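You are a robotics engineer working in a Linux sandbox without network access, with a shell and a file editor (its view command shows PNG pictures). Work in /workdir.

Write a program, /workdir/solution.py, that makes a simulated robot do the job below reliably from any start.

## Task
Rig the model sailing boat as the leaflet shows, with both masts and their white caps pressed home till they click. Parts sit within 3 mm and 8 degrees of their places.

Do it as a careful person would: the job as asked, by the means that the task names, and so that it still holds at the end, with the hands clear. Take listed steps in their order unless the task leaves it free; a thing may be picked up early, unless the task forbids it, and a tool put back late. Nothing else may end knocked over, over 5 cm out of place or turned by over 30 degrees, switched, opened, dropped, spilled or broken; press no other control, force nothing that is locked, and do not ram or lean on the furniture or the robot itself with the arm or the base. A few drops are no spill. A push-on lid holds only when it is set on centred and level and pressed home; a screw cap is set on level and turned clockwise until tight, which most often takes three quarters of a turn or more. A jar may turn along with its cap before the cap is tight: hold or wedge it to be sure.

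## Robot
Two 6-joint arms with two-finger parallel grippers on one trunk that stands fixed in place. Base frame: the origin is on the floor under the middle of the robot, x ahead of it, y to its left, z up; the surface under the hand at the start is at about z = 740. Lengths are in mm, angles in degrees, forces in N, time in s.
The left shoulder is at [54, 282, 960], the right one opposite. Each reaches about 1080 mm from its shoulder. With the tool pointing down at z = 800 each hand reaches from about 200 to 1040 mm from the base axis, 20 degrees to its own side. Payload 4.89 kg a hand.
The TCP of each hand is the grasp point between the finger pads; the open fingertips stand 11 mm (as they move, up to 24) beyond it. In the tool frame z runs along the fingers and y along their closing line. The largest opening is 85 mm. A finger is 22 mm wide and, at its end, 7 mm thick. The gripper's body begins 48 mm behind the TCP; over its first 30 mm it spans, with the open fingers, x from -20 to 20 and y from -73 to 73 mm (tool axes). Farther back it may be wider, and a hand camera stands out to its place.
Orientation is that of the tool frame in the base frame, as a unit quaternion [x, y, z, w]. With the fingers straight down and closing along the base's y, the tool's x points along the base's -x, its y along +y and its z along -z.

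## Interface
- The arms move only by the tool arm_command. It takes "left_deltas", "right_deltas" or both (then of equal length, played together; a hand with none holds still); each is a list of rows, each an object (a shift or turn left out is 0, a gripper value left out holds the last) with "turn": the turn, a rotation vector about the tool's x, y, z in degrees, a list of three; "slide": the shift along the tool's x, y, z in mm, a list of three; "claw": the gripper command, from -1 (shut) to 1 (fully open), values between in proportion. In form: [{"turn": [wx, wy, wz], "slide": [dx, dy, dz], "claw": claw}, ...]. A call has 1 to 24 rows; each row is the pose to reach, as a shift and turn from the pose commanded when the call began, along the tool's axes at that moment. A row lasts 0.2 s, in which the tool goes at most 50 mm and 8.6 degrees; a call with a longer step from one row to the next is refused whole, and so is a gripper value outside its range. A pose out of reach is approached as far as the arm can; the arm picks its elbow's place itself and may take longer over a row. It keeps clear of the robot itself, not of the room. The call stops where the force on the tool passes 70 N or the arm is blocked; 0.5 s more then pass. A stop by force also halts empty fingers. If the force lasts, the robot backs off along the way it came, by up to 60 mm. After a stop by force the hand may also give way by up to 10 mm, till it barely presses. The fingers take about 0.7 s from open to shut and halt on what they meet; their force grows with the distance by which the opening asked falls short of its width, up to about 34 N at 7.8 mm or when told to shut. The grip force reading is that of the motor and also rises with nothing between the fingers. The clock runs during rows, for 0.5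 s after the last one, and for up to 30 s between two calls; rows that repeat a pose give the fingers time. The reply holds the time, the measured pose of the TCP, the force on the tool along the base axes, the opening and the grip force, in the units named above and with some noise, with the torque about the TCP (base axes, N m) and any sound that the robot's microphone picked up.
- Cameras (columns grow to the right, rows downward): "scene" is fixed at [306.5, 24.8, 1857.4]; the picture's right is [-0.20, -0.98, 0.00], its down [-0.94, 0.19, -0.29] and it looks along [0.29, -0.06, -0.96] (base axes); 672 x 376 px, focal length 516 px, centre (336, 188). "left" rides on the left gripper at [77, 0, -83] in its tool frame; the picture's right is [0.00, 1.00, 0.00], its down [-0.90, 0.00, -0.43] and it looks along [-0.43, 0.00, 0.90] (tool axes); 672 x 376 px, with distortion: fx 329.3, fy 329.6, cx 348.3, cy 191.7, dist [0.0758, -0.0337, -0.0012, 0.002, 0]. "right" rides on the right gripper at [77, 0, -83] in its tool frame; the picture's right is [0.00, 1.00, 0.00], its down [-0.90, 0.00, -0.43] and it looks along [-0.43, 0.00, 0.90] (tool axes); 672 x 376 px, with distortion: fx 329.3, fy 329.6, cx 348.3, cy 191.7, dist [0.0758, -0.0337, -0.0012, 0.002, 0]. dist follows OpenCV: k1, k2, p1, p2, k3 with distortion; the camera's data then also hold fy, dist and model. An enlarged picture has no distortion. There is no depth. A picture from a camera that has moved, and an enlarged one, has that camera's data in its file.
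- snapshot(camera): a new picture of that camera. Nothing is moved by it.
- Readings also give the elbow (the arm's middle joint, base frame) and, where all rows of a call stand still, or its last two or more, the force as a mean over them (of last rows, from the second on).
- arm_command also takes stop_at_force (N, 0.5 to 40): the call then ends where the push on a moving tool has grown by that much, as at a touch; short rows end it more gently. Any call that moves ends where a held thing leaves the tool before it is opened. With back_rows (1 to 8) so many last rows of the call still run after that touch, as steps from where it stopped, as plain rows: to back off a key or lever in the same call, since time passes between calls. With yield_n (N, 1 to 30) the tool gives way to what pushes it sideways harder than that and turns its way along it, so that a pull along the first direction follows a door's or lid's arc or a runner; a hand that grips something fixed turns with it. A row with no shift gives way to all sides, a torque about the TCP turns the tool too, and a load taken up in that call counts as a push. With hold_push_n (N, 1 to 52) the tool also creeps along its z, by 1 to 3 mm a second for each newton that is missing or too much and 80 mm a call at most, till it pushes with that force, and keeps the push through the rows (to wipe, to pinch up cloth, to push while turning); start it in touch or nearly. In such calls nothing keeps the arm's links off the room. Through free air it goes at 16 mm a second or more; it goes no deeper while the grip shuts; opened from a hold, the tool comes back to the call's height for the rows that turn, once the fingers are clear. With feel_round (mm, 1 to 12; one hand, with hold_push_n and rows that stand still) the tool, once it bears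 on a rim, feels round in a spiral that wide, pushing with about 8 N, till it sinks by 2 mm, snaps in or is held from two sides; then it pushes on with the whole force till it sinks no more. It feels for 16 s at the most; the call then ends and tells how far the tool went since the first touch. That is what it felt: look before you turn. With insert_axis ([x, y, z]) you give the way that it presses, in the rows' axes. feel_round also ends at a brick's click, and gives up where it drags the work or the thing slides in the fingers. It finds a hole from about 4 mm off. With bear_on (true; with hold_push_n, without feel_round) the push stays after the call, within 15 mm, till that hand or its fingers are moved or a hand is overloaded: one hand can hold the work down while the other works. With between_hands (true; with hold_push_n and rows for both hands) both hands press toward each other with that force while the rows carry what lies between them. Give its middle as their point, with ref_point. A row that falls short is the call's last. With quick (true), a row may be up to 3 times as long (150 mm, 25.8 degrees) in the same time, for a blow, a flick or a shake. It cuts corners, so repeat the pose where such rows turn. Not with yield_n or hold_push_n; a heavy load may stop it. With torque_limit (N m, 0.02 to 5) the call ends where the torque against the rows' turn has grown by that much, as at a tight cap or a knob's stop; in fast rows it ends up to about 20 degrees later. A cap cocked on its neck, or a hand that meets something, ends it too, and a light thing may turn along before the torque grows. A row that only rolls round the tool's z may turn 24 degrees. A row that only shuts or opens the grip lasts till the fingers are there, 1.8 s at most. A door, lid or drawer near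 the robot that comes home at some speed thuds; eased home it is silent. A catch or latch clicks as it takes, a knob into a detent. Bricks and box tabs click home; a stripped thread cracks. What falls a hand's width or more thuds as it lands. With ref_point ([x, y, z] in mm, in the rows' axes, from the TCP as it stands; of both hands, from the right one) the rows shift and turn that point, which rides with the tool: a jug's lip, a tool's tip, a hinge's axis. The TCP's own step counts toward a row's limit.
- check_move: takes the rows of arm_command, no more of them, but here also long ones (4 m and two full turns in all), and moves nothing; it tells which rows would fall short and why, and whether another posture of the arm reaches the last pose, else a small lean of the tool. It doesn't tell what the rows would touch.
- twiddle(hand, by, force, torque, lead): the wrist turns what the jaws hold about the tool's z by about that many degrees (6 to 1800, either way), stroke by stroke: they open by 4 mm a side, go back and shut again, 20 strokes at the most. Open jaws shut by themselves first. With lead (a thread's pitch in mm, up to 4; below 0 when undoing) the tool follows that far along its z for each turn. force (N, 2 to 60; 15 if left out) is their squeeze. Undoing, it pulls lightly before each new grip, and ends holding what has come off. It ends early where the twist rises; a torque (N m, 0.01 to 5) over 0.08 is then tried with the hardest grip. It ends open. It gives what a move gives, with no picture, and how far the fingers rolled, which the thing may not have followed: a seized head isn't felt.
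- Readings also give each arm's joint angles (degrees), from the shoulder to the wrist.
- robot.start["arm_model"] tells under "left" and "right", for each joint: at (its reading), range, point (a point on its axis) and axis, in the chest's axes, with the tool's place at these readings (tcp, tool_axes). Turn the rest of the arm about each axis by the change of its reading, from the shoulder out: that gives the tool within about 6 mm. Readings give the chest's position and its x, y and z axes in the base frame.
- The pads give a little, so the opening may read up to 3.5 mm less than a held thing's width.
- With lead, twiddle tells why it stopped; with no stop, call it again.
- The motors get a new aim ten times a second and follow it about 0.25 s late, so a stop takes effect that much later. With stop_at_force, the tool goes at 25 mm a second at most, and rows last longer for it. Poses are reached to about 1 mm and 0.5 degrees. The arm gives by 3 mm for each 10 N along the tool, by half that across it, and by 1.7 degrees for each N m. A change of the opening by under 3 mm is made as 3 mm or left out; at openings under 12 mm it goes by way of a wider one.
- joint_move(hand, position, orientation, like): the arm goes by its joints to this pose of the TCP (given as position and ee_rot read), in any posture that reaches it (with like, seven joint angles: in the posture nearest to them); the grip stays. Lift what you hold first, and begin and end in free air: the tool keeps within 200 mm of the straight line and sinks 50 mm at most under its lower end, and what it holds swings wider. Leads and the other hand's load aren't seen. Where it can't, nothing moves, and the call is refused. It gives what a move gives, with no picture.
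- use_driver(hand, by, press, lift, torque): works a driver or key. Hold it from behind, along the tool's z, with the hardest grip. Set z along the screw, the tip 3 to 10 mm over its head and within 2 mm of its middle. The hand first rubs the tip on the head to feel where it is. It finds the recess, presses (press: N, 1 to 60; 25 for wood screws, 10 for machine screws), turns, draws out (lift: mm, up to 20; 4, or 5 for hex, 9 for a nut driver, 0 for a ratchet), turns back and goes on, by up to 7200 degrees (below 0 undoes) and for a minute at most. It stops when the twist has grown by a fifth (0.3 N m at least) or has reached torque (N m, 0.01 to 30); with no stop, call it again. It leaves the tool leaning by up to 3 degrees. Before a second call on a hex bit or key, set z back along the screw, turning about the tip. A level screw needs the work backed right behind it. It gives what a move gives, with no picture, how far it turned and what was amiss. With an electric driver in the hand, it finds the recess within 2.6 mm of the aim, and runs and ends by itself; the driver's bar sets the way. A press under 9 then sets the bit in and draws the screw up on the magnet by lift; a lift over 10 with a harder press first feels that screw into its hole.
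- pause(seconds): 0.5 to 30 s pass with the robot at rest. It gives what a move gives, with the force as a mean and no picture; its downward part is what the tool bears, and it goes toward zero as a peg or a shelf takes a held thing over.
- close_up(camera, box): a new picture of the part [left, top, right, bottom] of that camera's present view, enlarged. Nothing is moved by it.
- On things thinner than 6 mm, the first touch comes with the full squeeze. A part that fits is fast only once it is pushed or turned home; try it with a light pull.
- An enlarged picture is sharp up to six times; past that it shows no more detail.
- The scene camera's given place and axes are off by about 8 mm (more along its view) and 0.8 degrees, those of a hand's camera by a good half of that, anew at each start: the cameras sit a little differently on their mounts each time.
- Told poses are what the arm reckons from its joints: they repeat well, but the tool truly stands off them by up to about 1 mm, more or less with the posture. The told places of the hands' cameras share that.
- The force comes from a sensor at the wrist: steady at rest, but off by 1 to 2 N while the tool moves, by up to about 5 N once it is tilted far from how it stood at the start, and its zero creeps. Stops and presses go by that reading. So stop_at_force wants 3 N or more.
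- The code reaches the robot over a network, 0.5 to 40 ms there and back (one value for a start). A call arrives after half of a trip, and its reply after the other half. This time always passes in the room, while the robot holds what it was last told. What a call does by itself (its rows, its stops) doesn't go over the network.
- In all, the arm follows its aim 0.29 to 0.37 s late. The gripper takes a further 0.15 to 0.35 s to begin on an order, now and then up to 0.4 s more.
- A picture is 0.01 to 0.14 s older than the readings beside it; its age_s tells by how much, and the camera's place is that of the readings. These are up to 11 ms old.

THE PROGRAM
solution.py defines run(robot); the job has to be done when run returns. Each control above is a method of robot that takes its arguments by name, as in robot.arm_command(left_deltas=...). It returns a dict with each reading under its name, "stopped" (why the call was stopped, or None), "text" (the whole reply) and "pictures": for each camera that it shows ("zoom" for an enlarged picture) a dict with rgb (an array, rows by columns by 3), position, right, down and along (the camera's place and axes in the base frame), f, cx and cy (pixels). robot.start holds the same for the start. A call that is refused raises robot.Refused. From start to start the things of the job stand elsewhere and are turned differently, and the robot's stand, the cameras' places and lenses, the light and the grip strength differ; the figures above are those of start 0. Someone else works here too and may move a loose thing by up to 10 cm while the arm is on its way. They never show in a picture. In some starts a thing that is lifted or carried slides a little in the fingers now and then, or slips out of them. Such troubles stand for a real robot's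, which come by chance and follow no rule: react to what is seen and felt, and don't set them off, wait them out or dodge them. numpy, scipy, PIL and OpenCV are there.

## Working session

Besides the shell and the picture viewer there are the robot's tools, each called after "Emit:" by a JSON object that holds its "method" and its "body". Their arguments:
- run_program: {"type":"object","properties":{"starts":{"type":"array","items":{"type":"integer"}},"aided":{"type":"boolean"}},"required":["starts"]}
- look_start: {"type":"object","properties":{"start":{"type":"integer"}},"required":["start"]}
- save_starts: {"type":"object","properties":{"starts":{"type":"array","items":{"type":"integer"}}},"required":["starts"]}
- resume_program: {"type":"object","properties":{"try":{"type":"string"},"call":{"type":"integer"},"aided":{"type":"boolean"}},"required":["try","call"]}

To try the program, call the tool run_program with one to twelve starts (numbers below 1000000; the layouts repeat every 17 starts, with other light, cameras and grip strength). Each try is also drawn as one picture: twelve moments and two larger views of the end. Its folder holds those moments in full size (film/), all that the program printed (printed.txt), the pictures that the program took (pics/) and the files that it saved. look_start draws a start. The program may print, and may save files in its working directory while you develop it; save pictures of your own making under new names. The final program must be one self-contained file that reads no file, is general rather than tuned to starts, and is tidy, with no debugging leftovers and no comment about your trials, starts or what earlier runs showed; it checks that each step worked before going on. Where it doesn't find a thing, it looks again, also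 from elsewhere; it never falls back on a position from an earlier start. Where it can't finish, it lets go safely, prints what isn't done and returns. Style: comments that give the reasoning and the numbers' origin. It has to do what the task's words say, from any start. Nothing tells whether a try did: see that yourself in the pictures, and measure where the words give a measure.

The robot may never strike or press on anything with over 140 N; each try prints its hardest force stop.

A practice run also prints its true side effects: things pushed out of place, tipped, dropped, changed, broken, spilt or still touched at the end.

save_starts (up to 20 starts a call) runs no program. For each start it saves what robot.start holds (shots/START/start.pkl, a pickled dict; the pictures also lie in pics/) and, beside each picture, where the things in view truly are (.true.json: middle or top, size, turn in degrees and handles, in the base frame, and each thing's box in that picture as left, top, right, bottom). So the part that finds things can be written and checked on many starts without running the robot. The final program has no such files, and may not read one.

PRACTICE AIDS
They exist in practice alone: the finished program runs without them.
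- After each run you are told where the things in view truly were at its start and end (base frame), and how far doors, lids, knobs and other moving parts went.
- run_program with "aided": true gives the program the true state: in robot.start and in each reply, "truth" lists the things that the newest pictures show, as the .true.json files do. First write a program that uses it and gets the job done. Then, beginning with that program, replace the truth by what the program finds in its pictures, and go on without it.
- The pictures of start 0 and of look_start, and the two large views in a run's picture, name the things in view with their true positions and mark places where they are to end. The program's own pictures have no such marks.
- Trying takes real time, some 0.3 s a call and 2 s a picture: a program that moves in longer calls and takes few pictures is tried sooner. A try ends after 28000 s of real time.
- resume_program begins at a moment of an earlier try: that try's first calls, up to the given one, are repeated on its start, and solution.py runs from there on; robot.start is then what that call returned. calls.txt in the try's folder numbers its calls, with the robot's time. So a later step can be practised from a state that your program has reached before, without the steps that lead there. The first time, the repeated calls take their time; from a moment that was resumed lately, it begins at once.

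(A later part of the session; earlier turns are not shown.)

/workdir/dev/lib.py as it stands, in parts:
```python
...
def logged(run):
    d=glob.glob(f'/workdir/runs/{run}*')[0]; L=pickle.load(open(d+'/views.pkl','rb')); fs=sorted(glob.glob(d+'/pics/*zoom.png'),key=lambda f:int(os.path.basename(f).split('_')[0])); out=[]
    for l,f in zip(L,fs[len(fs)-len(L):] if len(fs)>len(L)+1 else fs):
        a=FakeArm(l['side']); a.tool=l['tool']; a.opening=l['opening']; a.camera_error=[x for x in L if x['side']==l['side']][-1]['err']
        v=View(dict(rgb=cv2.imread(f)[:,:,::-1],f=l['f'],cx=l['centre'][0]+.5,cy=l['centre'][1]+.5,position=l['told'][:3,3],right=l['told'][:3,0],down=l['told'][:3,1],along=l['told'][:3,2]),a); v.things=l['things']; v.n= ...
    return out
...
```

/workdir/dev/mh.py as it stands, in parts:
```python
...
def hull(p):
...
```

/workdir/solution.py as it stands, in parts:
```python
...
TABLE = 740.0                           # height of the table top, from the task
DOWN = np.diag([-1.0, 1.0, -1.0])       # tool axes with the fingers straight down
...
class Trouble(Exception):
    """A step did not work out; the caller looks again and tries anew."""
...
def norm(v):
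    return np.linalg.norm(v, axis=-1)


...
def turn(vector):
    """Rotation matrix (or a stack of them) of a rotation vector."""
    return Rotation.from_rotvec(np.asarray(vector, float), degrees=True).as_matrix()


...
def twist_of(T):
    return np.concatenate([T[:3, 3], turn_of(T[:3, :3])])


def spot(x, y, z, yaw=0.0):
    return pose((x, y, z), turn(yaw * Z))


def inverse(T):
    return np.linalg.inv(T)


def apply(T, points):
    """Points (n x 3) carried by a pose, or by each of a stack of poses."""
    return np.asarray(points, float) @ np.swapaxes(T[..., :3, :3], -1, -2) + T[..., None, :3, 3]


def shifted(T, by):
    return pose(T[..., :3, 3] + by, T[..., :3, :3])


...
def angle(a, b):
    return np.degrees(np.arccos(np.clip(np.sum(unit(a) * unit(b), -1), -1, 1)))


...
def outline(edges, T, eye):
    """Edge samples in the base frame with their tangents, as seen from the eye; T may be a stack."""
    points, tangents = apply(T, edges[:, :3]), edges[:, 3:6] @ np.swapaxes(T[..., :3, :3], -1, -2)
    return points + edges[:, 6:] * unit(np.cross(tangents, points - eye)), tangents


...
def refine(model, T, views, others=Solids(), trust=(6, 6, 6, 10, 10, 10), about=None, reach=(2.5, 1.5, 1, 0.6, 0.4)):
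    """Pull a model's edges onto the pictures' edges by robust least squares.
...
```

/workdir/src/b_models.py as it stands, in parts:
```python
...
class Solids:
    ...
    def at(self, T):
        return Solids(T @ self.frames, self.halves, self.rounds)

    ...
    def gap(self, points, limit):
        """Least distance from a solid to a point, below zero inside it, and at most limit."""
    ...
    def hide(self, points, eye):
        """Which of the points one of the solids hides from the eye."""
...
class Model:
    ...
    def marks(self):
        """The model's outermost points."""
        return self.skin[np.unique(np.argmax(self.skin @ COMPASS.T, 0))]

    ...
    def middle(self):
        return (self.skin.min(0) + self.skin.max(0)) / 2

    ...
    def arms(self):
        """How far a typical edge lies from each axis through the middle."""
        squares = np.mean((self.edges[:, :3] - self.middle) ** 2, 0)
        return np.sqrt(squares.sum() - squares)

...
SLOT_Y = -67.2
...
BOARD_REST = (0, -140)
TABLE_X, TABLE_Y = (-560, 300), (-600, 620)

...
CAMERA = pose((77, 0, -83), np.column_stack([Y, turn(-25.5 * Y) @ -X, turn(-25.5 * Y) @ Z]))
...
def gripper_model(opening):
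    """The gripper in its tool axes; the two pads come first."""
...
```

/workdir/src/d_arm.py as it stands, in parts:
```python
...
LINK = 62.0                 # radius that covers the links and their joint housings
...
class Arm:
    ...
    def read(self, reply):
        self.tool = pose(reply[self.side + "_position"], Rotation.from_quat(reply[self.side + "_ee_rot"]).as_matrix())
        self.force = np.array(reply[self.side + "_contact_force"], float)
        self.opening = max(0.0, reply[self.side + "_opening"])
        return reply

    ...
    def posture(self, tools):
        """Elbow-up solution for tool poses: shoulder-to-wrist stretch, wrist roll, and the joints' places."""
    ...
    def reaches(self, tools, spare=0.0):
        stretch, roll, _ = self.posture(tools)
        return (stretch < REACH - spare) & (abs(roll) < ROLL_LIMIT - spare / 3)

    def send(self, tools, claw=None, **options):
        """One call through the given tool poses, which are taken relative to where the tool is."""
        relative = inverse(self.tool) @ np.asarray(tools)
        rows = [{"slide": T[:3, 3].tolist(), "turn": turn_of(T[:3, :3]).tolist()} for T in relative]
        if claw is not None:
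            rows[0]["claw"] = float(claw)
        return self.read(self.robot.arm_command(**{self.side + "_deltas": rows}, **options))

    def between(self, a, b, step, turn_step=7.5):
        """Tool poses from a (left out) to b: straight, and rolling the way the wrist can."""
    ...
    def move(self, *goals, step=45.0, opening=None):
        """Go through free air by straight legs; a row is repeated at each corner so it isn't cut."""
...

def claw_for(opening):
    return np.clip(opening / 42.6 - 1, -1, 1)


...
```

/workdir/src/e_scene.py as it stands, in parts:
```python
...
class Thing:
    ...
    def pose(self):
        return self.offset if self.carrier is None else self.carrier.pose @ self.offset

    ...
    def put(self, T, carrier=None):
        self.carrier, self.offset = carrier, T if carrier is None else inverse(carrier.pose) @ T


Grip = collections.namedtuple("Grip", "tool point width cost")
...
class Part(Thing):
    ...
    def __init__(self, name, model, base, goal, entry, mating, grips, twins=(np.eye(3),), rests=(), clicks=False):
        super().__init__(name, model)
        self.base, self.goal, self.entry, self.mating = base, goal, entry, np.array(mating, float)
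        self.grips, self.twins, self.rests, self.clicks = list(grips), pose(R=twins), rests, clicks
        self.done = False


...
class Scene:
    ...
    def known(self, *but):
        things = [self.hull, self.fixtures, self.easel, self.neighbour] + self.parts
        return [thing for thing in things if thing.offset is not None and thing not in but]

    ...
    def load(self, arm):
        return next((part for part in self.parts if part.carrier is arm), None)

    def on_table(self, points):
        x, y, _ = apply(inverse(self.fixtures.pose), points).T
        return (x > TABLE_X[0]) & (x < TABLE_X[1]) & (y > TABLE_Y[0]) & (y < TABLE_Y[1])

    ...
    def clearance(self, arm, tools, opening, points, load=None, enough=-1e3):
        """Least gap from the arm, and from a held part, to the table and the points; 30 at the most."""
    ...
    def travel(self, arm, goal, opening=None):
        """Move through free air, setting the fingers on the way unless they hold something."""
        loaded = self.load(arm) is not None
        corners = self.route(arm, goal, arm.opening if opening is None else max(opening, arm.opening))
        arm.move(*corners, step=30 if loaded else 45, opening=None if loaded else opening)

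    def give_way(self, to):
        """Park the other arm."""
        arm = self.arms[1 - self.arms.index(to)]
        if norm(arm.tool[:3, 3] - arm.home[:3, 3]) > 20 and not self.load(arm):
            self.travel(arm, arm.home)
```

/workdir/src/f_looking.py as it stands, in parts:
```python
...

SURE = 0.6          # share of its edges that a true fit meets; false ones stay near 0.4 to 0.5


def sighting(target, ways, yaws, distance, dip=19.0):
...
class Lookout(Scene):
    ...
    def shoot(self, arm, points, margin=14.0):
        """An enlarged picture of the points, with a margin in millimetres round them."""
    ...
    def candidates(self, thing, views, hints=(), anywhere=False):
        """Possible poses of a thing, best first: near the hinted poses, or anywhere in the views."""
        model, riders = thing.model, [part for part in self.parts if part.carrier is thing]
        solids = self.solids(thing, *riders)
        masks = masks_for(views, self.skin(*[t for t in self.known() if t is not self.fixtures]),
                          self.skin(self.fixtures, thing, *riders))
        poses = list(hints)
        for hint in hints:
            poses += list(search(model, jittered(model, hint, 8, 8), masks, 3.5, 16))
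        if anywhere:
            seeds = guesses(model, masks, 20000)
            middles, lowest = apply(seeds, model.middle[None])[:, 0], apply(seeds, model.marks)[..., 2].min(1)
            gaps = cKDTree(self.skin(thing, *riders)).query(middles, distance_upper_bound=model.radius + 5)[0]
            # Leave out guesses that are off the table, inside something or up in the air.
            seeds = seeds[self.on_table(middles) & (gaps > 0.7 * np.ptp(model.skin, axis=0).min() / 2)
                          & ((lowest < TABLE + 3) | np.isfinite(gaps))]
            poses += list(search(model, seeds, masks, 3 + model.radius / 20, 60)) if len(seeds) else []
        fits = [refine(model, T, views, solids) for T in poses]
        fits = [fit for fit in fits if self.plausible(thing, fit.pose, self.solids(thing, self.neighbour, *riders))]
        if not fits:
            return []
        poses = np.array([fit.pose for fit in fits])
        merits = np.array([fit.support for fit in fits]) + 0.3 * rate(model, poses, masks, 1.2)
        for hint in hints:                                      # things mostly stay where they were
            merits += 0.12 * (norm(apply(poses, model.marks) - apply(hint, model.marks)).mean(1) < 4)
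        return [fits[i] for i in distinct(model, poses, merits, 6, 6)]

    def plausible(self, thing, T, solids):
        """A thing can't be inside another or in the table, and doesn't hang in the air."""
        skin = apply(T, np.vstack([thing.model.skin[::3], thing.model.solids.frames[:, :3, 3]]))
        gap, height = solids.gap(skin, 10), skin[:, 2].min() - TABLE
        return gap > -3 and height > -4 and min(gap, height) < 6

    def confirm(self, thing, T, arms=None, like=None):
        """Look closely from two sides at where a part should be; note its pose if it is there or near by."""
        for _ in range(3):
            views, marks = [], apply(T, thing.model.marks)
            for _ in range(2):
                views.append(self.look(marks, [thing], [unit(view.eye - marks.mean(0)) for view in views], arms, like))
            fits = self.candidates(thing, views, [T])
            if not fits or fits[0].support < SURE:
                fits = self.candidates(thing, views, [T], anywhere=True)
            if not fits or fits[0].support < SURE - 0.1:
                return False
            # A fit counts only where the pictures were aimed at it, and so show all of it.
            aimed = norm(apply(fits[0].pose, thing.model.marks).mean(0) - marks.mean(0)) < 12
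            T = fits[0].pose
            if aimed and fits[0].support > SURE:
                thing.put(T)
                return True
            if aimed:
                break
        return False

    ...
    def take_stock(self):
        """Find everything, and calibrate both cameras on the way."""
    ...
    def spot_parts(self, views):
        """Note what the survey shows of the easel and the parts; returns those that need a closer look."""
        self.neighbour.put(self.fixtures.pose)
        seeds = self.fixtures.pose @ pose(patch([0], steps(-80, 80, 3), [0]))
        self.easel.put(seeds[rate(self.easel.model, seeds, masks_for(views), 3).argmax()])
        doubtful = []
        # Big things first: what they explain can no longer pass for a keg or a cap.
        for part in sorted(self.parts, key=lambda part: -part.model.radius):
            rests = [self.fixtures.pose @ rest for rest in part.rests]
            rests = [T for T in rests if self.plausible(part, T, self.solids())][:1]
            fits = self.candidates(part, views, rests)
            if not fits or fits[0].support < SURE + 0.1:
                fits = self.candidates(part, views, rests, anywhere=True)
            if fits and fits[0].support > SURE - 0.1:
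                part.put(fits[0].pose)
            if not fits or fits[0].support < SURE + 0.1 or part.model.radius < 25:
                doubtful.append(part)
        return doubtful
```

```bash
cd /workdir && python - <<'E'
s=open('/workdir/src/b_models.py').read()
s=s.replace("(-560, 300), (-600, 620)","(-560, 300), (-588, 620)")
open('/workdir/src/b_models.py','w').write(s)
s=open('/workdir/src/f_looking.py').read()
s=s.replace("        return gap > -3 and height > -4 and min(gap, height) < 6","        return gap > -3 and height > -4 and min(gap, height) < 6 and self.on_table(skin.mean(0)[None])[0]")
s=s.replace("merits += 0.12 * (norm(apply(poses, model.marks) - apply(hint, model.marks)).mean(1) < 4)","merits += 0.15 * (norm(apply(poses, model.middle[None]) - apply(hint, model.middle[None]))[:, 0] < 4)")
s=s.replace('''            fits = self.candidates(thing, views, [T])
            if not fits or fits[0].support < SURE:
''','''            fits = self.candidates(thing, views, [T])
            if not fits or fits[0].support < SURE or thing.model.radius < SMALL:
''').replace("part.model.radius < 25","part.model.radius < SMALL")
s=s.replace('''false ones stay near 0.4 to 0.5
''','''false ones stay near 0.4 to 0.5
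SMALL = 25.0        # from afar, a thing of less radius can't be told upright from upside down
''')
open('/workdir/src/f_looking.py','w').write(s)
s=open('/workdir/src/d_arm.py').read()
s=s.replace('''

def claw_for(''','''
    def glide(self, goal, step=1.3, **options):
        """A short, slow, straight move in one call."""
        step = max(step, norm(goal[:3, 3] - self.tool[:3, 3]) / 22)
        return self.send(list(self.between(self.tool, goal, step, 2.5))[:23] + [goal], **options)

    def set_fingers(self, opening):
        """Open or shut where the hand is; 0 squeezes with full force."""
        return self.send([self.tool] * 2, claw_for(opening))


def claw_for(''')
open('/workdir/src/d_arm.py','w').write(s)
E
cat > src/g_handling.py <<'E'


# ---------------------------------------------------------------------------- picking and placing

SLACK, LOOSE = 5.0, 3.5     # room at each pad when closing in on a part, and when letting it go
BACK = 70.0                 # how far off the hand waits before it closes in

Plan = collections.namedtuple("Plan", "arm grip twin")


def backed(tools, distance):
    return tools @ pose(-np.multiply.outer(distance, Z))


def raised(T, height):
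    return shifted(T, np.multiply.outer(height, Z))


def strain(arm, tools, rise):
    """What a tool pose costs in lean and reach; infinite if it or the ways to it are out of reach."""
    stretch, roll, joints = arm.posture(tools)
    cost = (angle(tools[..., :3, 2], -Z) / 14) ** 2 + np.maximum(stretch - 740, 0) / 8 + np.maximum(abs(roll) - 120, 0) / 10
    ok = (arm.reaches(tools, 12) & arm.reaches(backed(tools, BACK), 6) & arm.reaches(raised(tools, rise), 6)
          & (joints[..., 2].min(-1) > TABLE + LINK + 5))
    return np.where(ok, cost, np.inf)


def cramp(gap):
    """What a tight clearance costs."""
    return np.inf if gap < 0.4 else 1.2 * max(5 - gap, 0) ** 2


def cheapest(costs, extra, tries=1500):
    """Index of the least cost once extra(index), which is slow to get, is added; and that cost."""
    best, least = None, np.inf
    for flat in np.argsort(costs, axis=None)[:tries]:
        index = np.unravel_index(flat, costs.shape)
        if costs[index] >= least - 1:
            break
        total = costs[index] + extra(*index)
        if total < least:
            best, least = index, total
    return best, least


class Handler(Lookout):
    """Plans and makes the moves that take one part to its seat."""

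    def fits_hand(self, part, grip):
        """Can the open fingers slide onto the part, and does it touch only the pads once they are shut?"""
        skin = apply(inverse(grip.tool), part.model.skin)
        way_in = (skin + np.array([0, 12, 30])[:, None, None] * Z).reshape(-1, 3)
        return (gripper_model(round(grip.width)).solids[2:].gap(skin, 3) > 1
                and gripper_model(round(grip.width + 2 * SLACK)).solids.gap(way_in, 3) > 1)

    def room(self, arm, tool, opening, points, rise):
        """What the clearance costs at a tool pose and on the ways to it, along the fingers and from above."""
        tools = np.vstack([backed(tool, (0, 12, 35, BACK)), raised(tool, (rise / 3, rise))])
        points = points[norm(points - tool[:3, 3]) < 650]
        return cramp(self.clearance(arm, tools, opening, points, enough=0.4))

    def blindness(self, part, grip):
        """What it costs that the hand's camera sees little of the held part round its mating points."""
        T = inverse(grip.tool)
        points = outline(part.model.edges, T, CAMERA[:3, 3])[0]
        points = points[norm(points[:, None] - apply(T, part.mating)).min(1) < 30]
        q = apply(inverse(CAMERA), points)
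        seen = (abs(q[:, :2]) < q[:, 2:] * (0.95, 0.52)).all(1)
        solids = gripper_model(round(grip.width)).solids[:-2] + part.model.solids.at(T)
        seen[seen] = ~solids.hide(points[seen], CAMERA[:3, 3])
        return 60 * max(0.3 - seen.mean(), 0)

    def options(self, part):
        """Costs of taking a part (arm x grip) and of seating it (arm x grip x twin), quick and slow shares."""
        grips, rise = np.array([grip.tool for grip in part.grips]), part.entry + 30
        picks, places = part.pose @ grips, (part.seat() @ part.twins)[None] @ grips[:, None]
        points = self.skin(part)

        @functools.cache
        def grip_cost(g):
            return part.grips[g].cost if self.fits_hand(part, part.grips[g]) else np.inf

        @functools.cache
        def pick_cost(a, g):
            return grip_cost(g) + (np.isfinite(grip_cost(g))
                                   and self.room(self.arms[a], picks[g], part.grips[g].width + 2 * SLACK, points, rise))

        @functools.cache
        def place_cost(a, g, t):
            return self.blindness(part, part.grips[g]) + self.room(self.arms[a], places[g, t], part.grips[g].width + 2 * LOOSE, points, rise)

        return (np.array([strain(arm, picks, rise) for arm in self.arms]), pick_cost,
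                np.array([strain(arm, places, rise) for arm in self.arms]), place_cost)

    def plan(self, part):
        """The best arm, grip and symmetry for taking a part straight to its seat, and their cost."""
        picks, pick_cost, places, place_cost = self.options(part)
        best, cost = cheapest(picks[..., None] + places,
                              lambda a, g, t: pick_cost(a, g) + (np.isfinite(pick_cost(a, g)) and place_cost(a, g, t)), 20000)
        return best and Plan(self.arms[best[0]], part.grips[best[1]], part.twins[best[2]]), cost

    def pick(self, part, arm, grip):
        """Take hold of a part; a last picture from just above tells if it is still there."""
        self.give_way(arm)
        self.travel(arm, backed(part.pose @ grip.tool, BACK), grip.width + 2 * SLACK)
        view = self.shoot(arm, apply(part.pose, part.model.marks))
        fit = refine(part.model, part.pose, [view], self.solids(part), trust=(1, 1, 1, 2, 2, 2))
        best = max([fit] + self.candidates(part, [view], [part.pose]), key=lambda fit: fit.support)
        if fit.support < max(SURE - 0.05, best.support - 0.05):
            raise Trouble(f"the {part.name} is not where it was")
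        part.put(fit.pose, part.carrier)
        tool = part.pose @ grip.tool
        arm.move(backed(tool, 30), step=15)
        arm.glide(tool, 3, stop_at_force=8)
        if norm(arm.tool[:3, 3] - tool[:3, 3]) > 3:
            arm.move(backed(arm.tool, BACK), step=15)
            raise Trouble(f"the fingers met something on their way to the {part.name}")
        arm.set_fingers(0)
        if not grip.width - 4.5 < arm.opening < grip.width + 2.5:
            arm.set_fingers(max(grip.width, arm.opening) + 2 * SLACK)
            arm.move(backed(arm.tool, BACK), step=15)
            raise Trouble(f"the fingers missed the {part.name}")
        aside = apply(inverse(arm.tool) @ part.pose, [grip.point])[0, 1]        # shutting has centred it
        part.put(shifted(part.pose, -aside * arm.tool[:3, 1]), arm)
        part.grip, part.done = grip, False

    def line_up(self, part, arm, twin):
        """Measure the held part and its seat in one picture, so that the camera's own errors cancel."""
        seat = part.seat() @ twin
        near = part.model.marks[norm(part.model.marks[:, None] - part.mating).min(1) < 70]
        view = self.shoot(arm, np.vstack([apply(part.pose, near), apply(seat, part.mating)]), 22)
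        # The pads fix the part along their closing line; in their plane it may have slid and turned.
        about = pose(apply(part.pose, [part.grip.point])[0], arm.tool[:3, :3])
        fit = refine(part.model, part.pose, [view], self.solids(part), (1.5, 0.7, 1.5, 2, 3, 2), about)
        part.put(fit.pose, arm)
        supports = [fit.support]
        for base in part.bases():
            trust = (1.5, 1.5, 1, 0.2, 0.2, 0.4) if base is self.hull else (0.6, 0.6, 0.3, 0.5, 0.5, 0.7)
            fit = refine(base.model, base.pose, [view], self.solids(base), trust, pose(seat[:3, 3]))
            base.put(fit.pose, base.carrier)
            supports.append(fit.support)
        return supports

    def place(self, part, arm, twin):
        def tool_at(height):
            return raised(part.seat() @ twin, height) @ inverse(part.offset)

        self.travel(arm, tool_at(part.entry + 22))
        self.line_up(part, arm, twin)
        for _ in range(3):
            arm.glide(tool_at(part.entry + 3), 4)
            self.line_up(part, arm, twin)
            if norm(apply(part.pose, part.mating) - apply(part.seat() @ twin, part.mating))[..., :2].max() < 0.45:
                break
        arm.glide(tool_at(-3), stop_at_force=6)

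    def let_go(self, part, arm):
        arm.set_fingers(part.grip.width + 2 * LOOSE)
        part.put(part.pose, part.base)
        arm.move(backed(arm.tool, BACK), step=15)
E
python - <<'E'
s=open('/workdir/src/g_handling.py').read()
s=s.replace("if norm(apply(part.pose, part.mating) - apply(part.seat() @ twin, part.mating))[..., :2].max() < 0.45:","if norm((apply(part.pose, part.mating) - apply(part.seat() @ twin, part.mating))[:, :2]).max() < 0.45:")
open('/workdir/src/g_handling.py','w').write(s)
s=open('/workdir/src/e_scene.py').read()
s=s.replace('''        self.done = False
''','''        self.grip, self.done = None, False

    def seat(self):
        return self.base.pose @ self.goal

    def bases(self):
        """What the part is to rest on, from the hull up."""
        return (self.base.bases() if isinstance(self.base, Part) else []) + [self.base]
''')
open('/workdir/src/e_scene.py','w').write(s)
E
cat > dev/log.py <<'E'


# ---- development only: logging and checkpoints
import pickle, time, sys, os
np.set_printoptions(precision=2, suppress=True, linewidth=200)
def brief(T): return f'{T[:3,3].round(1)} yaw {np.degrees(np.arctan2(T[1,0],T[0,0])):.1f} tilt {angle(T[:3,2],Z):.1f}'
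LOG = dict(views=[], n=0, t=0); LOGF = open('log.txt', 'w')
def log(*a): print(*a, file=LOGF, flush=True)
class Spy:
    def __init__(s, r): s.r = r; s.start = r.start; s.Refused = r.Refused
    def __getattr__(s, k):
        def call(**kw):
            LOG['n'] += 1; r = getattr(s.r, k)(**kw); LOG['t'] = r.get('time_s', LOG['t'])
            opt = {a: b for a, b in kw.items() if not a.endswith('deltas')}
            snd = [l for l in r['text'].split('\n') if 'sound' in l.lower() or 'heard' in l.lower() or 'feel' in l.lower() or 'felt' in l.lower()]
            if k == 'arm_command' and (opt or r['stopped'] or snd):
                sd = 'left' if 'left_deltas' in kw else 'right'
                log(f"   #{LOG['n']} {opt} {r[sd+'_position']} F{r[sd+'_contact_force']} o{r[sd+'_opening']}", (r['stopped'] or '')[:60], *snd)
            return r
        return call
def spy(cls, name, after):
    old = getattr(cls, name)
    def new(self, *a, **k):
        t = time.process_time(); r = old(self, *a, **k); after(self, r, time.process_time() - t, *a, **k); return r
    setattr(cls, name, new)
def _zoom(self, v, dt, arm, box):
    v.n = len(LOG['views'])
    LOG['views'].append(dict(side=arm.side, told=v.told, f=v.f, centre=v.centre, tool=arm.tool, opening=arm.opening, err=arm.camera_error, things={t.name: t.pose for t in self.known()}))
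    pickle.dump(LOG['views'], open('views.pkl', 'wb'))
spy(Lookout, 'zoom', _zoom)
spy(Lookout, 'candidates', lambda s, f, dt, th, views, hints=(), anywhere=False: log(f'  cand {th.name} v{views[0].n}-{views[-1].n}', 'any' * anywhere, np.array([x.support for x in f[:3]]), brief(f[0].pose) if f else '', '%.1fs' % dt))
def gripinfo(g): return f'pt {g.point} z {g.tool[:3,2]} y {g.tool[:3,1]} w{g.width}'
def _plan(s, r, dt, part):
    p = r[0]; log(f' plan {part.name} cost {r[1]:.1f} {dt:.1f}s', p and f'{p.arm.side} {gripinfo(p.grip)} tilt {angle((part.pose@p.grip.tool)[:3,2],-Z):.0f}/{angle((part.seat()@p.twin@p.grip.tool)[:3,2],-Z):.0f}')
spy(Handler, 'plan', _plan)
spy(Handler, 'pick', lambda s, r, dt, part, arm, grip: log(f' picked #{LOG["n"]} o{arm.opening}'))
def miss(part, twin): return twist_of(inverse(part.seat()) @ part.pose @ inverse(twin))
def _line(s, r, dt, part, arm, twin):
    LOG['views'][-1]['things'] = {t.name: t.pose for t in s.known()}
    log(f'  line v{len(LOG["views"])-1} #{LOG["n"]} sup', np.array(r), 'miss', miss(part, twin), 'hand', twist_of(pose(-apply(inverse(part.grip.tool),[part.grip.point])[0]) @ part.offset @ part.grip.tool @ pose(apply(inverse(part.grip.tool),[part.grip.point])[0])))
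spy(Handler, 'line_up', _line)
def save(j, tag):
    things = [j.hull, j.fixtures, j.easel, j.neighbour] + j.parts; owners = things + j.arms
    pickle.dump(dict(start={k: v for k, v in j.robot.start.items() if k != 'truth'}, err=[a.camera_error for a in j.arms], n=LOG['n'],
        things=[(t.offset, None if t.carrier is None else owners.index(t.carrier), getattr(t, 'done', 0), tuple(t.grip) if getattr(t, 'grip', None) else None) for t in things]), open(f'state_{LOG["n"]}.pkl', 'wb'))
    log(f'== {tag} call {LOG["n"]} t={LOG["t"]:.0f}')
def restore(cls, robot, path):
    d = pickle.load(open(path, 'rb')); now = robot.start; robot.start = d['start']; j = cls(robot); LOG['n'] = d['n']
    things = [j.hull, j.fixtures, j.easel, j.neighbour] + j.parts; owners = things + j.arms
    now = robot.pause(seconds=.5)
    for a, e in zip(j.arms, d['err']): a.camera_error = e; a.read(now)
    for t, (o, c, done, g) in zip(things, d['things']): t.offset, t.carrier, t.done, t.grip = o, None if c is None else owners[c], done, g and Grip(*g)
    return j
E
cat > dev/run1.py <<'E'
def run(robot):
    j=Handler(Spy(robot)); j.take_stock(); save(j,'stock')
    a=j.arms[1]; j.give_way(a)
    for x,tilt in ((14,0),(14,8)):
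        T=j.hull.pose@spot(x,SLOT_Y,28)@pose(R=turn(tilt*X))@pose((0,0,23.6),DOWN)
        j.travel(a,backed(T,100),6); a.glide(backed(T,60),4); a.glide(backed(T,30),stop_at_force=4)['stopped'] or a.glide(backed(T,3),stop_at_force=4)
        log('tip in hull',apply(inverse(j.hull.pose)@a.tool,[23.6*Z]),a.opening); a.move(backed(T,100),step=15)
    for p in j.parts[1:13]:
        pl,c=j.plan(p)
        if not pl: continue
        j.pick(p,pl.arm,pl.grip); pl.arm.glide(raised(pl.arm.tool,p.entry+30),4); j.place(p,pl.arm,pl.twin); log('  end',miss(p,pl.twin)); j.let_go(p,pl.arm); save(j,p.name)
E
cat src/*.py dev/log.py dev/run1.py > solution.py
```

```text
(no output)
```

Emit:
{"method": "run_program", "body": {"starts": [17]}}

```text
start 17: the program crashed; ended at 537 s after 263 calls; force stops 0; side effects: none; picture: runs/015_start17/film.png
truly, at the start (base frame, mm): model boat hull middle [575.0, -16.0, 790.0], turned -90.0 degrees; hiking pole middle [716.0, 400.0, 763.0], turned -90.0 degrees; hiking pole middle [716.0, 368.0, 763.0], turned -90.0 degrees; hiking pole middle [716.0, 336.0, 763.0], turned -90.0 degrees; hiking pole middle [716.0, 304.0, 763.0], turned -90.0 degrees; hiking pole middle [716.0, 272.0, 763.0], turned -90.0 degrees; hiking pole middle [716.0, 240.0, 763.0], turned -90.0 degrees; thwart middle [763.0, 146.0, 761.0], turned -85.0 degrees; thwart middle [765.0, 95.0, 761.0], turned -90.0 degrees; thwart middle [762.0, 47.0, 761.0], turned -91.0 degrees; water keg middle [693.0, -142.0, 751.0], turned 88.0 degrees; water keg middle [726.0, -213.0, 766.0], turned 154.0 degrees; name board middle [765.0, -165.0, 764.0], turned -90.0 degrees; steering oar middle [520.0, -384.0, 782.0], turned -90.0 degrees;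 mainsail middle [777.0, -371.0, 750.0], turned 179.0 degrees; foresail middle [606.0, -395.0, 837.0], turned -90.0 degrees
truly, at the end (base frame, mm): model boat hull middle [575.0, -16.0, 790.0], turned -90.0 degrees; hiking pole middle [608.0, 116.0, 830.0], turned -89.0 degrees; hiking pole middle [606.0, 84.0, 830.0], turned -89.0 degrees; hiking pole middle [604.0, 52.0, 830.0], turned -89.0 degrees; hiking pole middle [604.0, 20.0, 830.0], turned -89.0 degrees; hiking pole middle [604.0, -13.0, 830.0], turned -91.0 degrees; hiking pole middle [606.0, -46.0, 830.0], turned -91.0 degrees; thwart middle [580.0, -165.0, 828.0], turned -90.0 degrees; thwart middle [580.0, -80.0, 828.0], turned -90.0 degrees; thwart middle [580.0, 190.0, 828.0], turned -90.0 degrees; water keg middle [581.0, 150.0, 821.0], turned 39.0 degrees; water keg middle [580.0, -124.0, 821.0], turned -170.0 degrees; name board middle [765.0, -165.0, 764.0], turned -90.0 degrees; steering oar middle [520.0, -384.0, 782.0], turned -90.0 degrees; mainsail middle [777.0, -371.0, 750.0], turned 179.0 degrees; foresail middle [606.0, -395.0, 837.0], turned -90.0 degrees
Traceback (most recent call last):
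  File "solution.py", line 1604, in run
    j.pick(p,pl.arm,pl.grip); pl.arm.glide(raised(pl.arm.tool,p.entry+30),4); j.place(p,pl.arm,pl.twin); log('  end',miss(p,pl.twin)); j.let_go(p,pl.arm); save(j,p.name)
    ~~~~~~^^^^^^^^^^^^^^^^^^
  File "solution.py", line 1564, in new
    t = time.process_time(); r = old(self, *a, **k); after(self, r, time.process_time() - t, *a, **k); return r
                                 ~~~^^^^^^^^^^^^^^^
  File "solution.py", line 1490, in pick
    raise Trouble(f"the {part.name} is not where it was")
<run_path>.Trouble: the steering oar is not where it was
```

```bash
cd /workdir; d=$(ls -d runs/* | tail -1); sed -n '/== stock/,$p' $d/log.txt | cut -c1-200
```

```text
== stock call 74 t=158
   #79 {'stop_at_force': 4} [514.0, -27.1, 822.3] F[-0.3, 0.2, 1.0] o5.9 
   #80 {'stop_at_force': 4} [514.1, -27.3, 820.4] F[-0.6, 0.1, 0.6] o5.9 stopped in row 4 (right hand): the force on the tool changed
tip in hull [[ 13.95 -66.91  56.38]] 5.9
   #84 {'stop_at_force': 4} [506.3, -27.7, 821.7] F[-0.4, -0.3, 0.5] o6.5 
   #85 {'stop_at_force': 4} [507.6, -27.7, 815.3] F[-0.5, 0.5, 1.4] o5.9 stopped in row 9 (right hand): the force on the tool changed
tip in hull [[ 14.4  -70.19  51.53]] 5.9
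 plan aft keg cost 38.7 4.9s right pt [ 0.  0. -7.] z [-0.22  0.84  0.5 ] y [0.97 0.26 0.  ] w22 tilt 31/60
  cand aft keg v40-40  [0.84] [ 693.2 -141.9  751.8] yaw 86.2 tilt 88.5 0.1s
   #91 {'stop_at_force': 8} [709.9, -142.1, 767.6] F[0.4, 0.2, 0.9] o32.0 
 picked #92 o22.0
  line v41 #96 sup [0.71 0.58] miss [ 0.21  1.93 30.3  -1.45  1.14  0.26] hand [ 0.22  0.31 -0.14  0.17  1.94 -0.46]
  line v42 #98 sup [0.65 0.78] miss [-1.08  0.37 12.53 -0.35  0.3  -0.23] hand [ 0.13  0.12  0.06  0.19  2.12 -0.49]
  line v43 #100 sup [0.69 0.8 ] miss [-0.04 -1.   11.65  0.15 -0.29 -0.39] hand [ 0.    0.01  0.08  0.13  2.04 -0.37]
  line v44 #102 sup [0.66 0.7 ] miss [ 0.02  0.36 12.66 -0.23  0.36  0.27] hand [-0.21 -0.05  0.22  0.26  2.43 -0.62]
   #103 {'stop_at_force': 6} [567.8, 162.8, 837.8] F[-2.6, 2.6, 1.7] o22.0 stopped in row 13 (right hand): the force on the tool change
  end [ 0.09  0.6   1.05 -0.34 -0.15  0.25]
== aft keg call 105 t=235
 plan forward keg cost 0.0 0.7s right pt [0. 0. 7.] z [ 0.  0. -1.] y [ 0.26 -0.97  0.  ] w22 tilt 0/0
  cand forward keg v45-45  [0.89 0.89] [ 726.4 -213.3  766.1] yaw 139.9 tilt 0.3 0.1s
   #109 {'stop_at_force': 8} [726.5, -213.3, 789.2] F[-0.2, 0.1, 0.8] o32.0 
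 picked #110 o22.0
  line v46 #113 sup [0.91 0.91] miss [-1.21  0.44 30.8   0.07  0.21  0.24] hand [-0.33  0.07  0.07 -0.01 -0.    0.38]
  line v47 #115 sup [0.91 0.88] miss [-0.34  0.07 11.33  0.05  0.31  0.08] hand [-0.2  -0.05  0.1  -0.1   0.1   0.39]
   #116 {'stop_at_force': 6} [580.8, -123.7, 844.2] F[0.1, 0.3, 1.0] o22.0 stopped in row 13 (right hand): the force on the tool change
  end [ 0.51  0.43  1.03 -0.02 -0.26  0.08]
== forward keg call 118 t=261
 plan orange thwart cost 33.6 2.3s right pt [ -0. -20.  -0.] z [ 0.  0. -1.] y [-1. -0. -0.] w26 tilt 0/0
  cand orange thwart v48-48  [0.9] [761.9  47.  762.7] yaw -90.9 tilt 0.6 0.1s
   #122 {'stop_at_force': 8} [742.2, 47.7, 784.0] F[0.2, -0.1, 0.6] o36.0 
 picked #123 o25.9
  line v49 #126 sup [0.85 0.78] miss [-0.35  1.51 35.18 -0.26  0.25 -0.62] hand [-0.32 -0.09  0.74 -0.23  0.41  0.44]
  line v50 #128 sup [0.84 0.83] miss [-0.07  0.42 14.51  0.38 -0.06 -0.19] hand [-0.44 -0.09  0.87 -0.15  0.22  0.6 ]
  line v51 #130 sup [0.85 0.83] miss [-0.57 -0.4  15.58 -0.19 -0.25  0.34] hand [-0.26  0.35  0.99 -0.31  0.24  0.38]
  line v52 #132 sup [0.85 0.83] miss [ 0.81  0.45 14.42  0.02  0.19 -0.25] hand [-0.33  0.    1.02 -0.18  0.26  0.52]
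   #133 {'stop_at_force': 6} [559.9, 190.2, 851.1] F[0.4, -0.1, 1.3] o25.9 stopped in row 15 (right hand): the force on the tool change
  end [-0.52 -0.38 -0.13 -0.09 -0.15  0.09]
== orange thwart call 135 t=291
 plan green thwart cost 19.7 1.6s left pt [0. 0. 0.] z [ 0.  0. -1.] y [1. 0. 0.] w26 tilt 6/0
  cand green thwart v53-53  [0.87] [765.4  96.1 764.3] yaw 89.9 tilt 3.2 0.1s
   #140 {'stop_at_force': 8} [766.5, 95.2, 783.4] F[0.4, -0.7, 0.6] o36.4 
 picked #141 o25.9
  line v54 #144 sup [0.61 0.84] miss [ 1.43 -1.58 32.69  0.22 -2.05 -1.28] hand [ 0.18  0.76 -0.08  2.19 -0.54  1.7 ]
  line v55 #146 sup [0.66 0.87] miss [ 0.13  0.16 15.24  0.18 -1.63 -0.42] hand [ 0.27  0.77  0.2   3.52 -0.52  1.75]
  line v56 #148 sup [0.61 0.85] miss [-0.46 -0.08 14.85  0.01 -0.45  0.31] hand [ 0.39  0.9  -0.11  4.09 -0.47  1.62]
  line v57 #150 sup [0.7  0.85] miss [-0.9   0.46 14.78 -0.2   0.4   1.31] hand [ 0.14  1.36  0.62  3.79 -0.58  0.51]
   #151 {'stop_at_force': 6} [582.0, -81.1, 862.2] F[0.7, -0.8, 0.8] o25.9 stopped in row 6 (left hand): the force on the tool changed 
  end [-0.4   0.37 11.88 -0.22  0.4   0.85]
== green thwart call 153 t=324
 plan yellow thwart cost 27.4 2.4s left pt [ 0. 10.  0.] z [ 0.  0. -1.] y [1. 0. 0.] w26 tilt 3/0
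  cand yellow thwart v58-58  [0.93 0.61] [764.1 147.1 762.8] yaw 95.1 tilt 1.0 0.1s
   #157 {'stop_at_force': 8} [753.8, 146.5, 784.0] F[0.5, -0.4, 0.5] o36.0 
 picked #158 o25.9
  line v59 #161 sup [0.87 0.73] miss [-0.96 -1.26 31.65  0.37  0.   -0.05] hand [-0.66  1.42  0.67 -0.09 -0.29  0.19]
  line v60 #163 sup [0.87 0.71] miss [-0.48  0.92 14.7  -0.04  0.3  -0.07] hand [-0.86  1.99  0.68 -0.13 -0.48  0.23]
  line v61 #165 sup [0.87 0.71] miss [ 0.25 -0.11 14.43  0.16  0.38 -0.09] hand [-0.8   1.46  1.32 -0.18 -0.7   0.27]
   #166 {'stop_at_force': 6} [570.3, -165.4, 851.3] F[0.4, -0.5, 1.2] o25.9 stopped in row 15 (left hand): the force on the tool changed
  end [ 0.55 -0.17  0.2   0.04 -0.2  -0.08]
== yellow thwart call 168 t=354
 plan pole 1 cost 29.2 4.9s left pt [ 0. 40.  0.] z [ 0.26  0.   -0.97] y [-0.97  0.   -0.26] w10.7 tilt 16/15
  cand pole 1 v62-62  [0.76] [648.1 241.8 763.3] yaw -90.2 tilt 0.4 0.2s
   #172 {'stop_at_force': 8} [688.8, 246.6, 782.6] F[0.1, 0.0, -0.5] o20.3 
 picked #173 o12.1
  line v63 #176 sup [0.74 0.82] miss [-1.12  1.57 37.87  0.28 -0.81 -2.19] hand [-0.52  0.22 -0.34  0.59  0.03  2.02]
  line v64 #178 sup [0.69 0.8 ] miss [ 0.22  0.26 19.62 -1.04 -0.23 -0.32] hand [-0.57  0.21 -0.13  1.07  0.95  2.07]
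  line v65 #180 sup [0.68 0.77] miss [-0.69 -0.25 18.52 -0.15 -0.24  0.18] hand [-0.67 -0.12  0.24  1.34  1.27  2.  ]
  line v66 #182 sup [0.7  0.79] miss [ 0.58  0.75 19.18  0.77  0.43  0.11] hand [-0.75 -0.15  0.05  1.17  0.34  2.3 ]
   #183 {'stop_at_force': 6} [576.0, -39.7, 857.2] F[0.3, -1.1, -0.1] o12.1 stopped in row 14 (left hand): the force on the tool changed
  end [ 0.82  0.17  6.55  0.72 -0.02 -0.36]
== pole 1 call 185 t=389
 plan pole 2 cost 2.7 0.2s left pt [ 0. 55.  0.] z [ 0.  0. -1.] y [-1.  0. -0.] w10.7 tilt 0/0
  cand pole 2 v67-67  [0.88] [648.5 275.2 763.8] yaw -90.4 tilt 0.5 0.1s
   #189 {'stop_at_force': 8} [703.6, 275.0, 783.7] F[0.0, -0.8, 0.3] o20.3 
 picked #190 o11.2
  line v68 #193 sup [0.71 0.75] miss [-1.69  0.36 37.25  0.23  0.46 -1.91] hand [ 0.52  0.39  0.19 -0.83 -0.01  1.58]
  line v69 #195 sup [0.68 0.77] miss [-0.48  0.32 19.06 -0.8   0.8   0.01] hand [ 0.7   0.43  0.5  -1.24  0.41  1.61]
  line v70 #197 sup [0.7  0.76] miss [ 0.06 -0.25 19.09 -0.14  0.16  0.03] hand [ 0.41  0.62  0.83 -1.36  0.53  1.56]
   #198 {'stop_at_force': 6} [590.4, -12.3, 858.5] F[0.1, -1.4, 0.4] o10.8 stopped in row 13 (left hand): the force on the tool changed
  end [ 0.77 -0.02  6.54  0.33  0.05 -0.19]
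== pole 2 call 200 t=416
 plan pole 3 cost 3.1 0.2s left pt [ 0. 55.  0.] z [ 0.  0. -1.] y [-1.  0. -0.] w10.7 tilt 0/0
  cand pole 3 v71-71  [0.88] [648.4 305.9 763.6] yaw -90.2 tilt 1.3 0.2s
   #204 {'stop_at_force': 8} [703.5, 305.6, 783.4] F[-0.2, -0.5, 0.7] o20.9 
 picked #205 o10.8
  line v72 #208 sup [0.74 0.75] miss [-1.55 -0.3  36.66  0.11  0.52 -0.61] hand [ 0.15  1.1  -0.47 -0.4   0.12  0.6 ]
  line v73 #210 sup [0.72 0.75] miss [-0.1   0.49 19.37 -0.05  0.   -0.1 ] hand [ 0.55  1.15 -0.16 -0.33  0.16  0.57]
  line v74 #212 sup [0.73 0.76] miss [-0.28 -0.47 18.25 -0.42  0.24 -0.06] hand [ 0.52  1.21 -0.09 -0.57  0.49  0.56]
  line v75 #214 sup [0.73 0.74] miss [-0.2  -0.19 19.49  0.14  0.16 -0.27] hand [ 0.41  1.35 -0.16 -0.59  0.38  0.75]
   #215 {'stop_at_force': 6} [590.5, 19.6, 850.2] F[0.3, -0.8, 0.8] o10.8 stopped in row 19 (left hand): the force on the tool changed
  end [ 0.34  0.16 -0.5  -0.09 -0.42  0.3 ]
== pole 3 call 217 t=445
 plan pole 4 cost 2.2 0.2s left pt [ 0. 55.  0.] z [ 0.  0. -1.] y [-1.  0. -0.] w10.7 tilt 3/0
  cand pole 4 v76-76  [0.86] [648.3 338.1 763.6] yaw -90.2 tilt 2.2 0.2s
   #221 {'stop_at_force': 8} [703.5, 336.9, 783.9] F[0.3, -0.2, 0.9] o20.9 
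 picked #222 o11.2
  line v77 #225 sup [0.68 0.75] miss [-1.35  1.53 37.55  0.44 -0.26 -0.85] hand [-0.07  1.11  0.   -0.2  -0.35  0.76]
  line v78 #227 sup [0.72 0.76] miss [-0.28  0.11 18.76 -0.18 -0.33 -0.11] hand [ 0.05  1.24  0.26  0.   -0.1   0.58]
   #228 {'stop_at_force': 6} [591.1, 51.2, 851.0] F[-0.6, -0.4, 4.8] o10.8 
  end [ 0.41  0.25 -0.12 -0.18  0.36  0.35]
== pole 4 call 230 t=472
 plan pole 5 cost 2.7 0.2s left pt [ 0. 55.  0.] z [ 0.  0. -1.] y [-1.  0. -0.] w10.7 tilt 0/0
  cand pole 5 v79-79  [0.88] [648.3 370.2 763.8] yaw -90.2 tilt 0.7 0.2s
   #234 {'stop_at_force': 8} [703.6, 369.7, 784.4] F[0.6, -0.5, 1.0] o20.9 
 picked #235 o10.8
  line v80 #238 sup [0.71 0.74] miss [-1.72  0.89 37.97  0.67  0.39 -0.88] hand [ 0.16  0.89  0.44 -0.66 -0.36  1.12]
  line v81 #240 sup [0.74 0.81] miss [ 0.13  0.11 18.94  0.27  0.37  0.3 ] hand [ 0.29  0.98  0.59 -0.94 -0.46  1.01]
   #241 {'stop_at_force': 6} [593.1, 83.6, 851.4] F[0.5, -0.6, 0.8] o10.8 stopped in row 19 (left hand): the force on the tool changed
  end [ 0.16  0.25 -0.05  0.15  0.48 -0.05]
== pole 5 call 243 t=498
 plan pole 6 cost 3.7 0.6s left pt [ 0. 55.  0.] z [ 0.  0. -1.] y [-1.  0. -0.] w10.7 tilt 1/0
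  cand pole 6 v82-82  [0.87] [648.2 402.1 764.1] yaw -90.1 tilt 0.5 0.1s
   #247 {'stop_at_force': 8} [703.2, 401.9, 783.6] F[0.4, -0.3, 1.2] o20.9 
 picked #248 o10.8
  line v83 #251 sup [0.74 0.8 ] miss [-1.2   1.62 38.   -0.06  0.63 -1.03] hand [ 0.02  1.03 -0.34 -0.32 -0.25  0.84]
  line v84 #253 sup [0.69 0.8 ] miss [-0.35  0.65 18.31  0.04  0.14  0.39] hand [-0.44  1.31 -0.03 -0.5  -0.01  0.33]
  line v85 #255 sup [0.74 0.82] miss [ 0.32 -0.6  19.23 -0.27  0.44 -0.05] hand [-0.25  1.46  0.15 -0.83  0.29  0.77]
  line v86 #257 sup [0.7  0.81] miss [-0.34  0.78 18.79 -0.04  0.21 -0.19] hand [-0.11  1.01  0.31 -1.15  0.43  0.94]
   #258 {'stop_at_force': 6} [594.9, 116.1, 850.6] F[0.4, -0.7, 1.0] o10.8 stopped in row 18 (left hand): the force on the tool changed
  end [-0.17 -0.08 -0.31 -0.15 -0.25 -0.19]
== pole 6 call 260 t=529
 plan steering oar cost 2.1 0.3s right pt [ 0.  0. 24.] z [-0.26  0.   -0.97] y [-0. -1. -0.] w15.7 tilt 13/15
  cand steering oar v87-87  [0.83] [ 520.3 -435.6  780.8] yaw -90.1 tilt 3.3 0.1s
```

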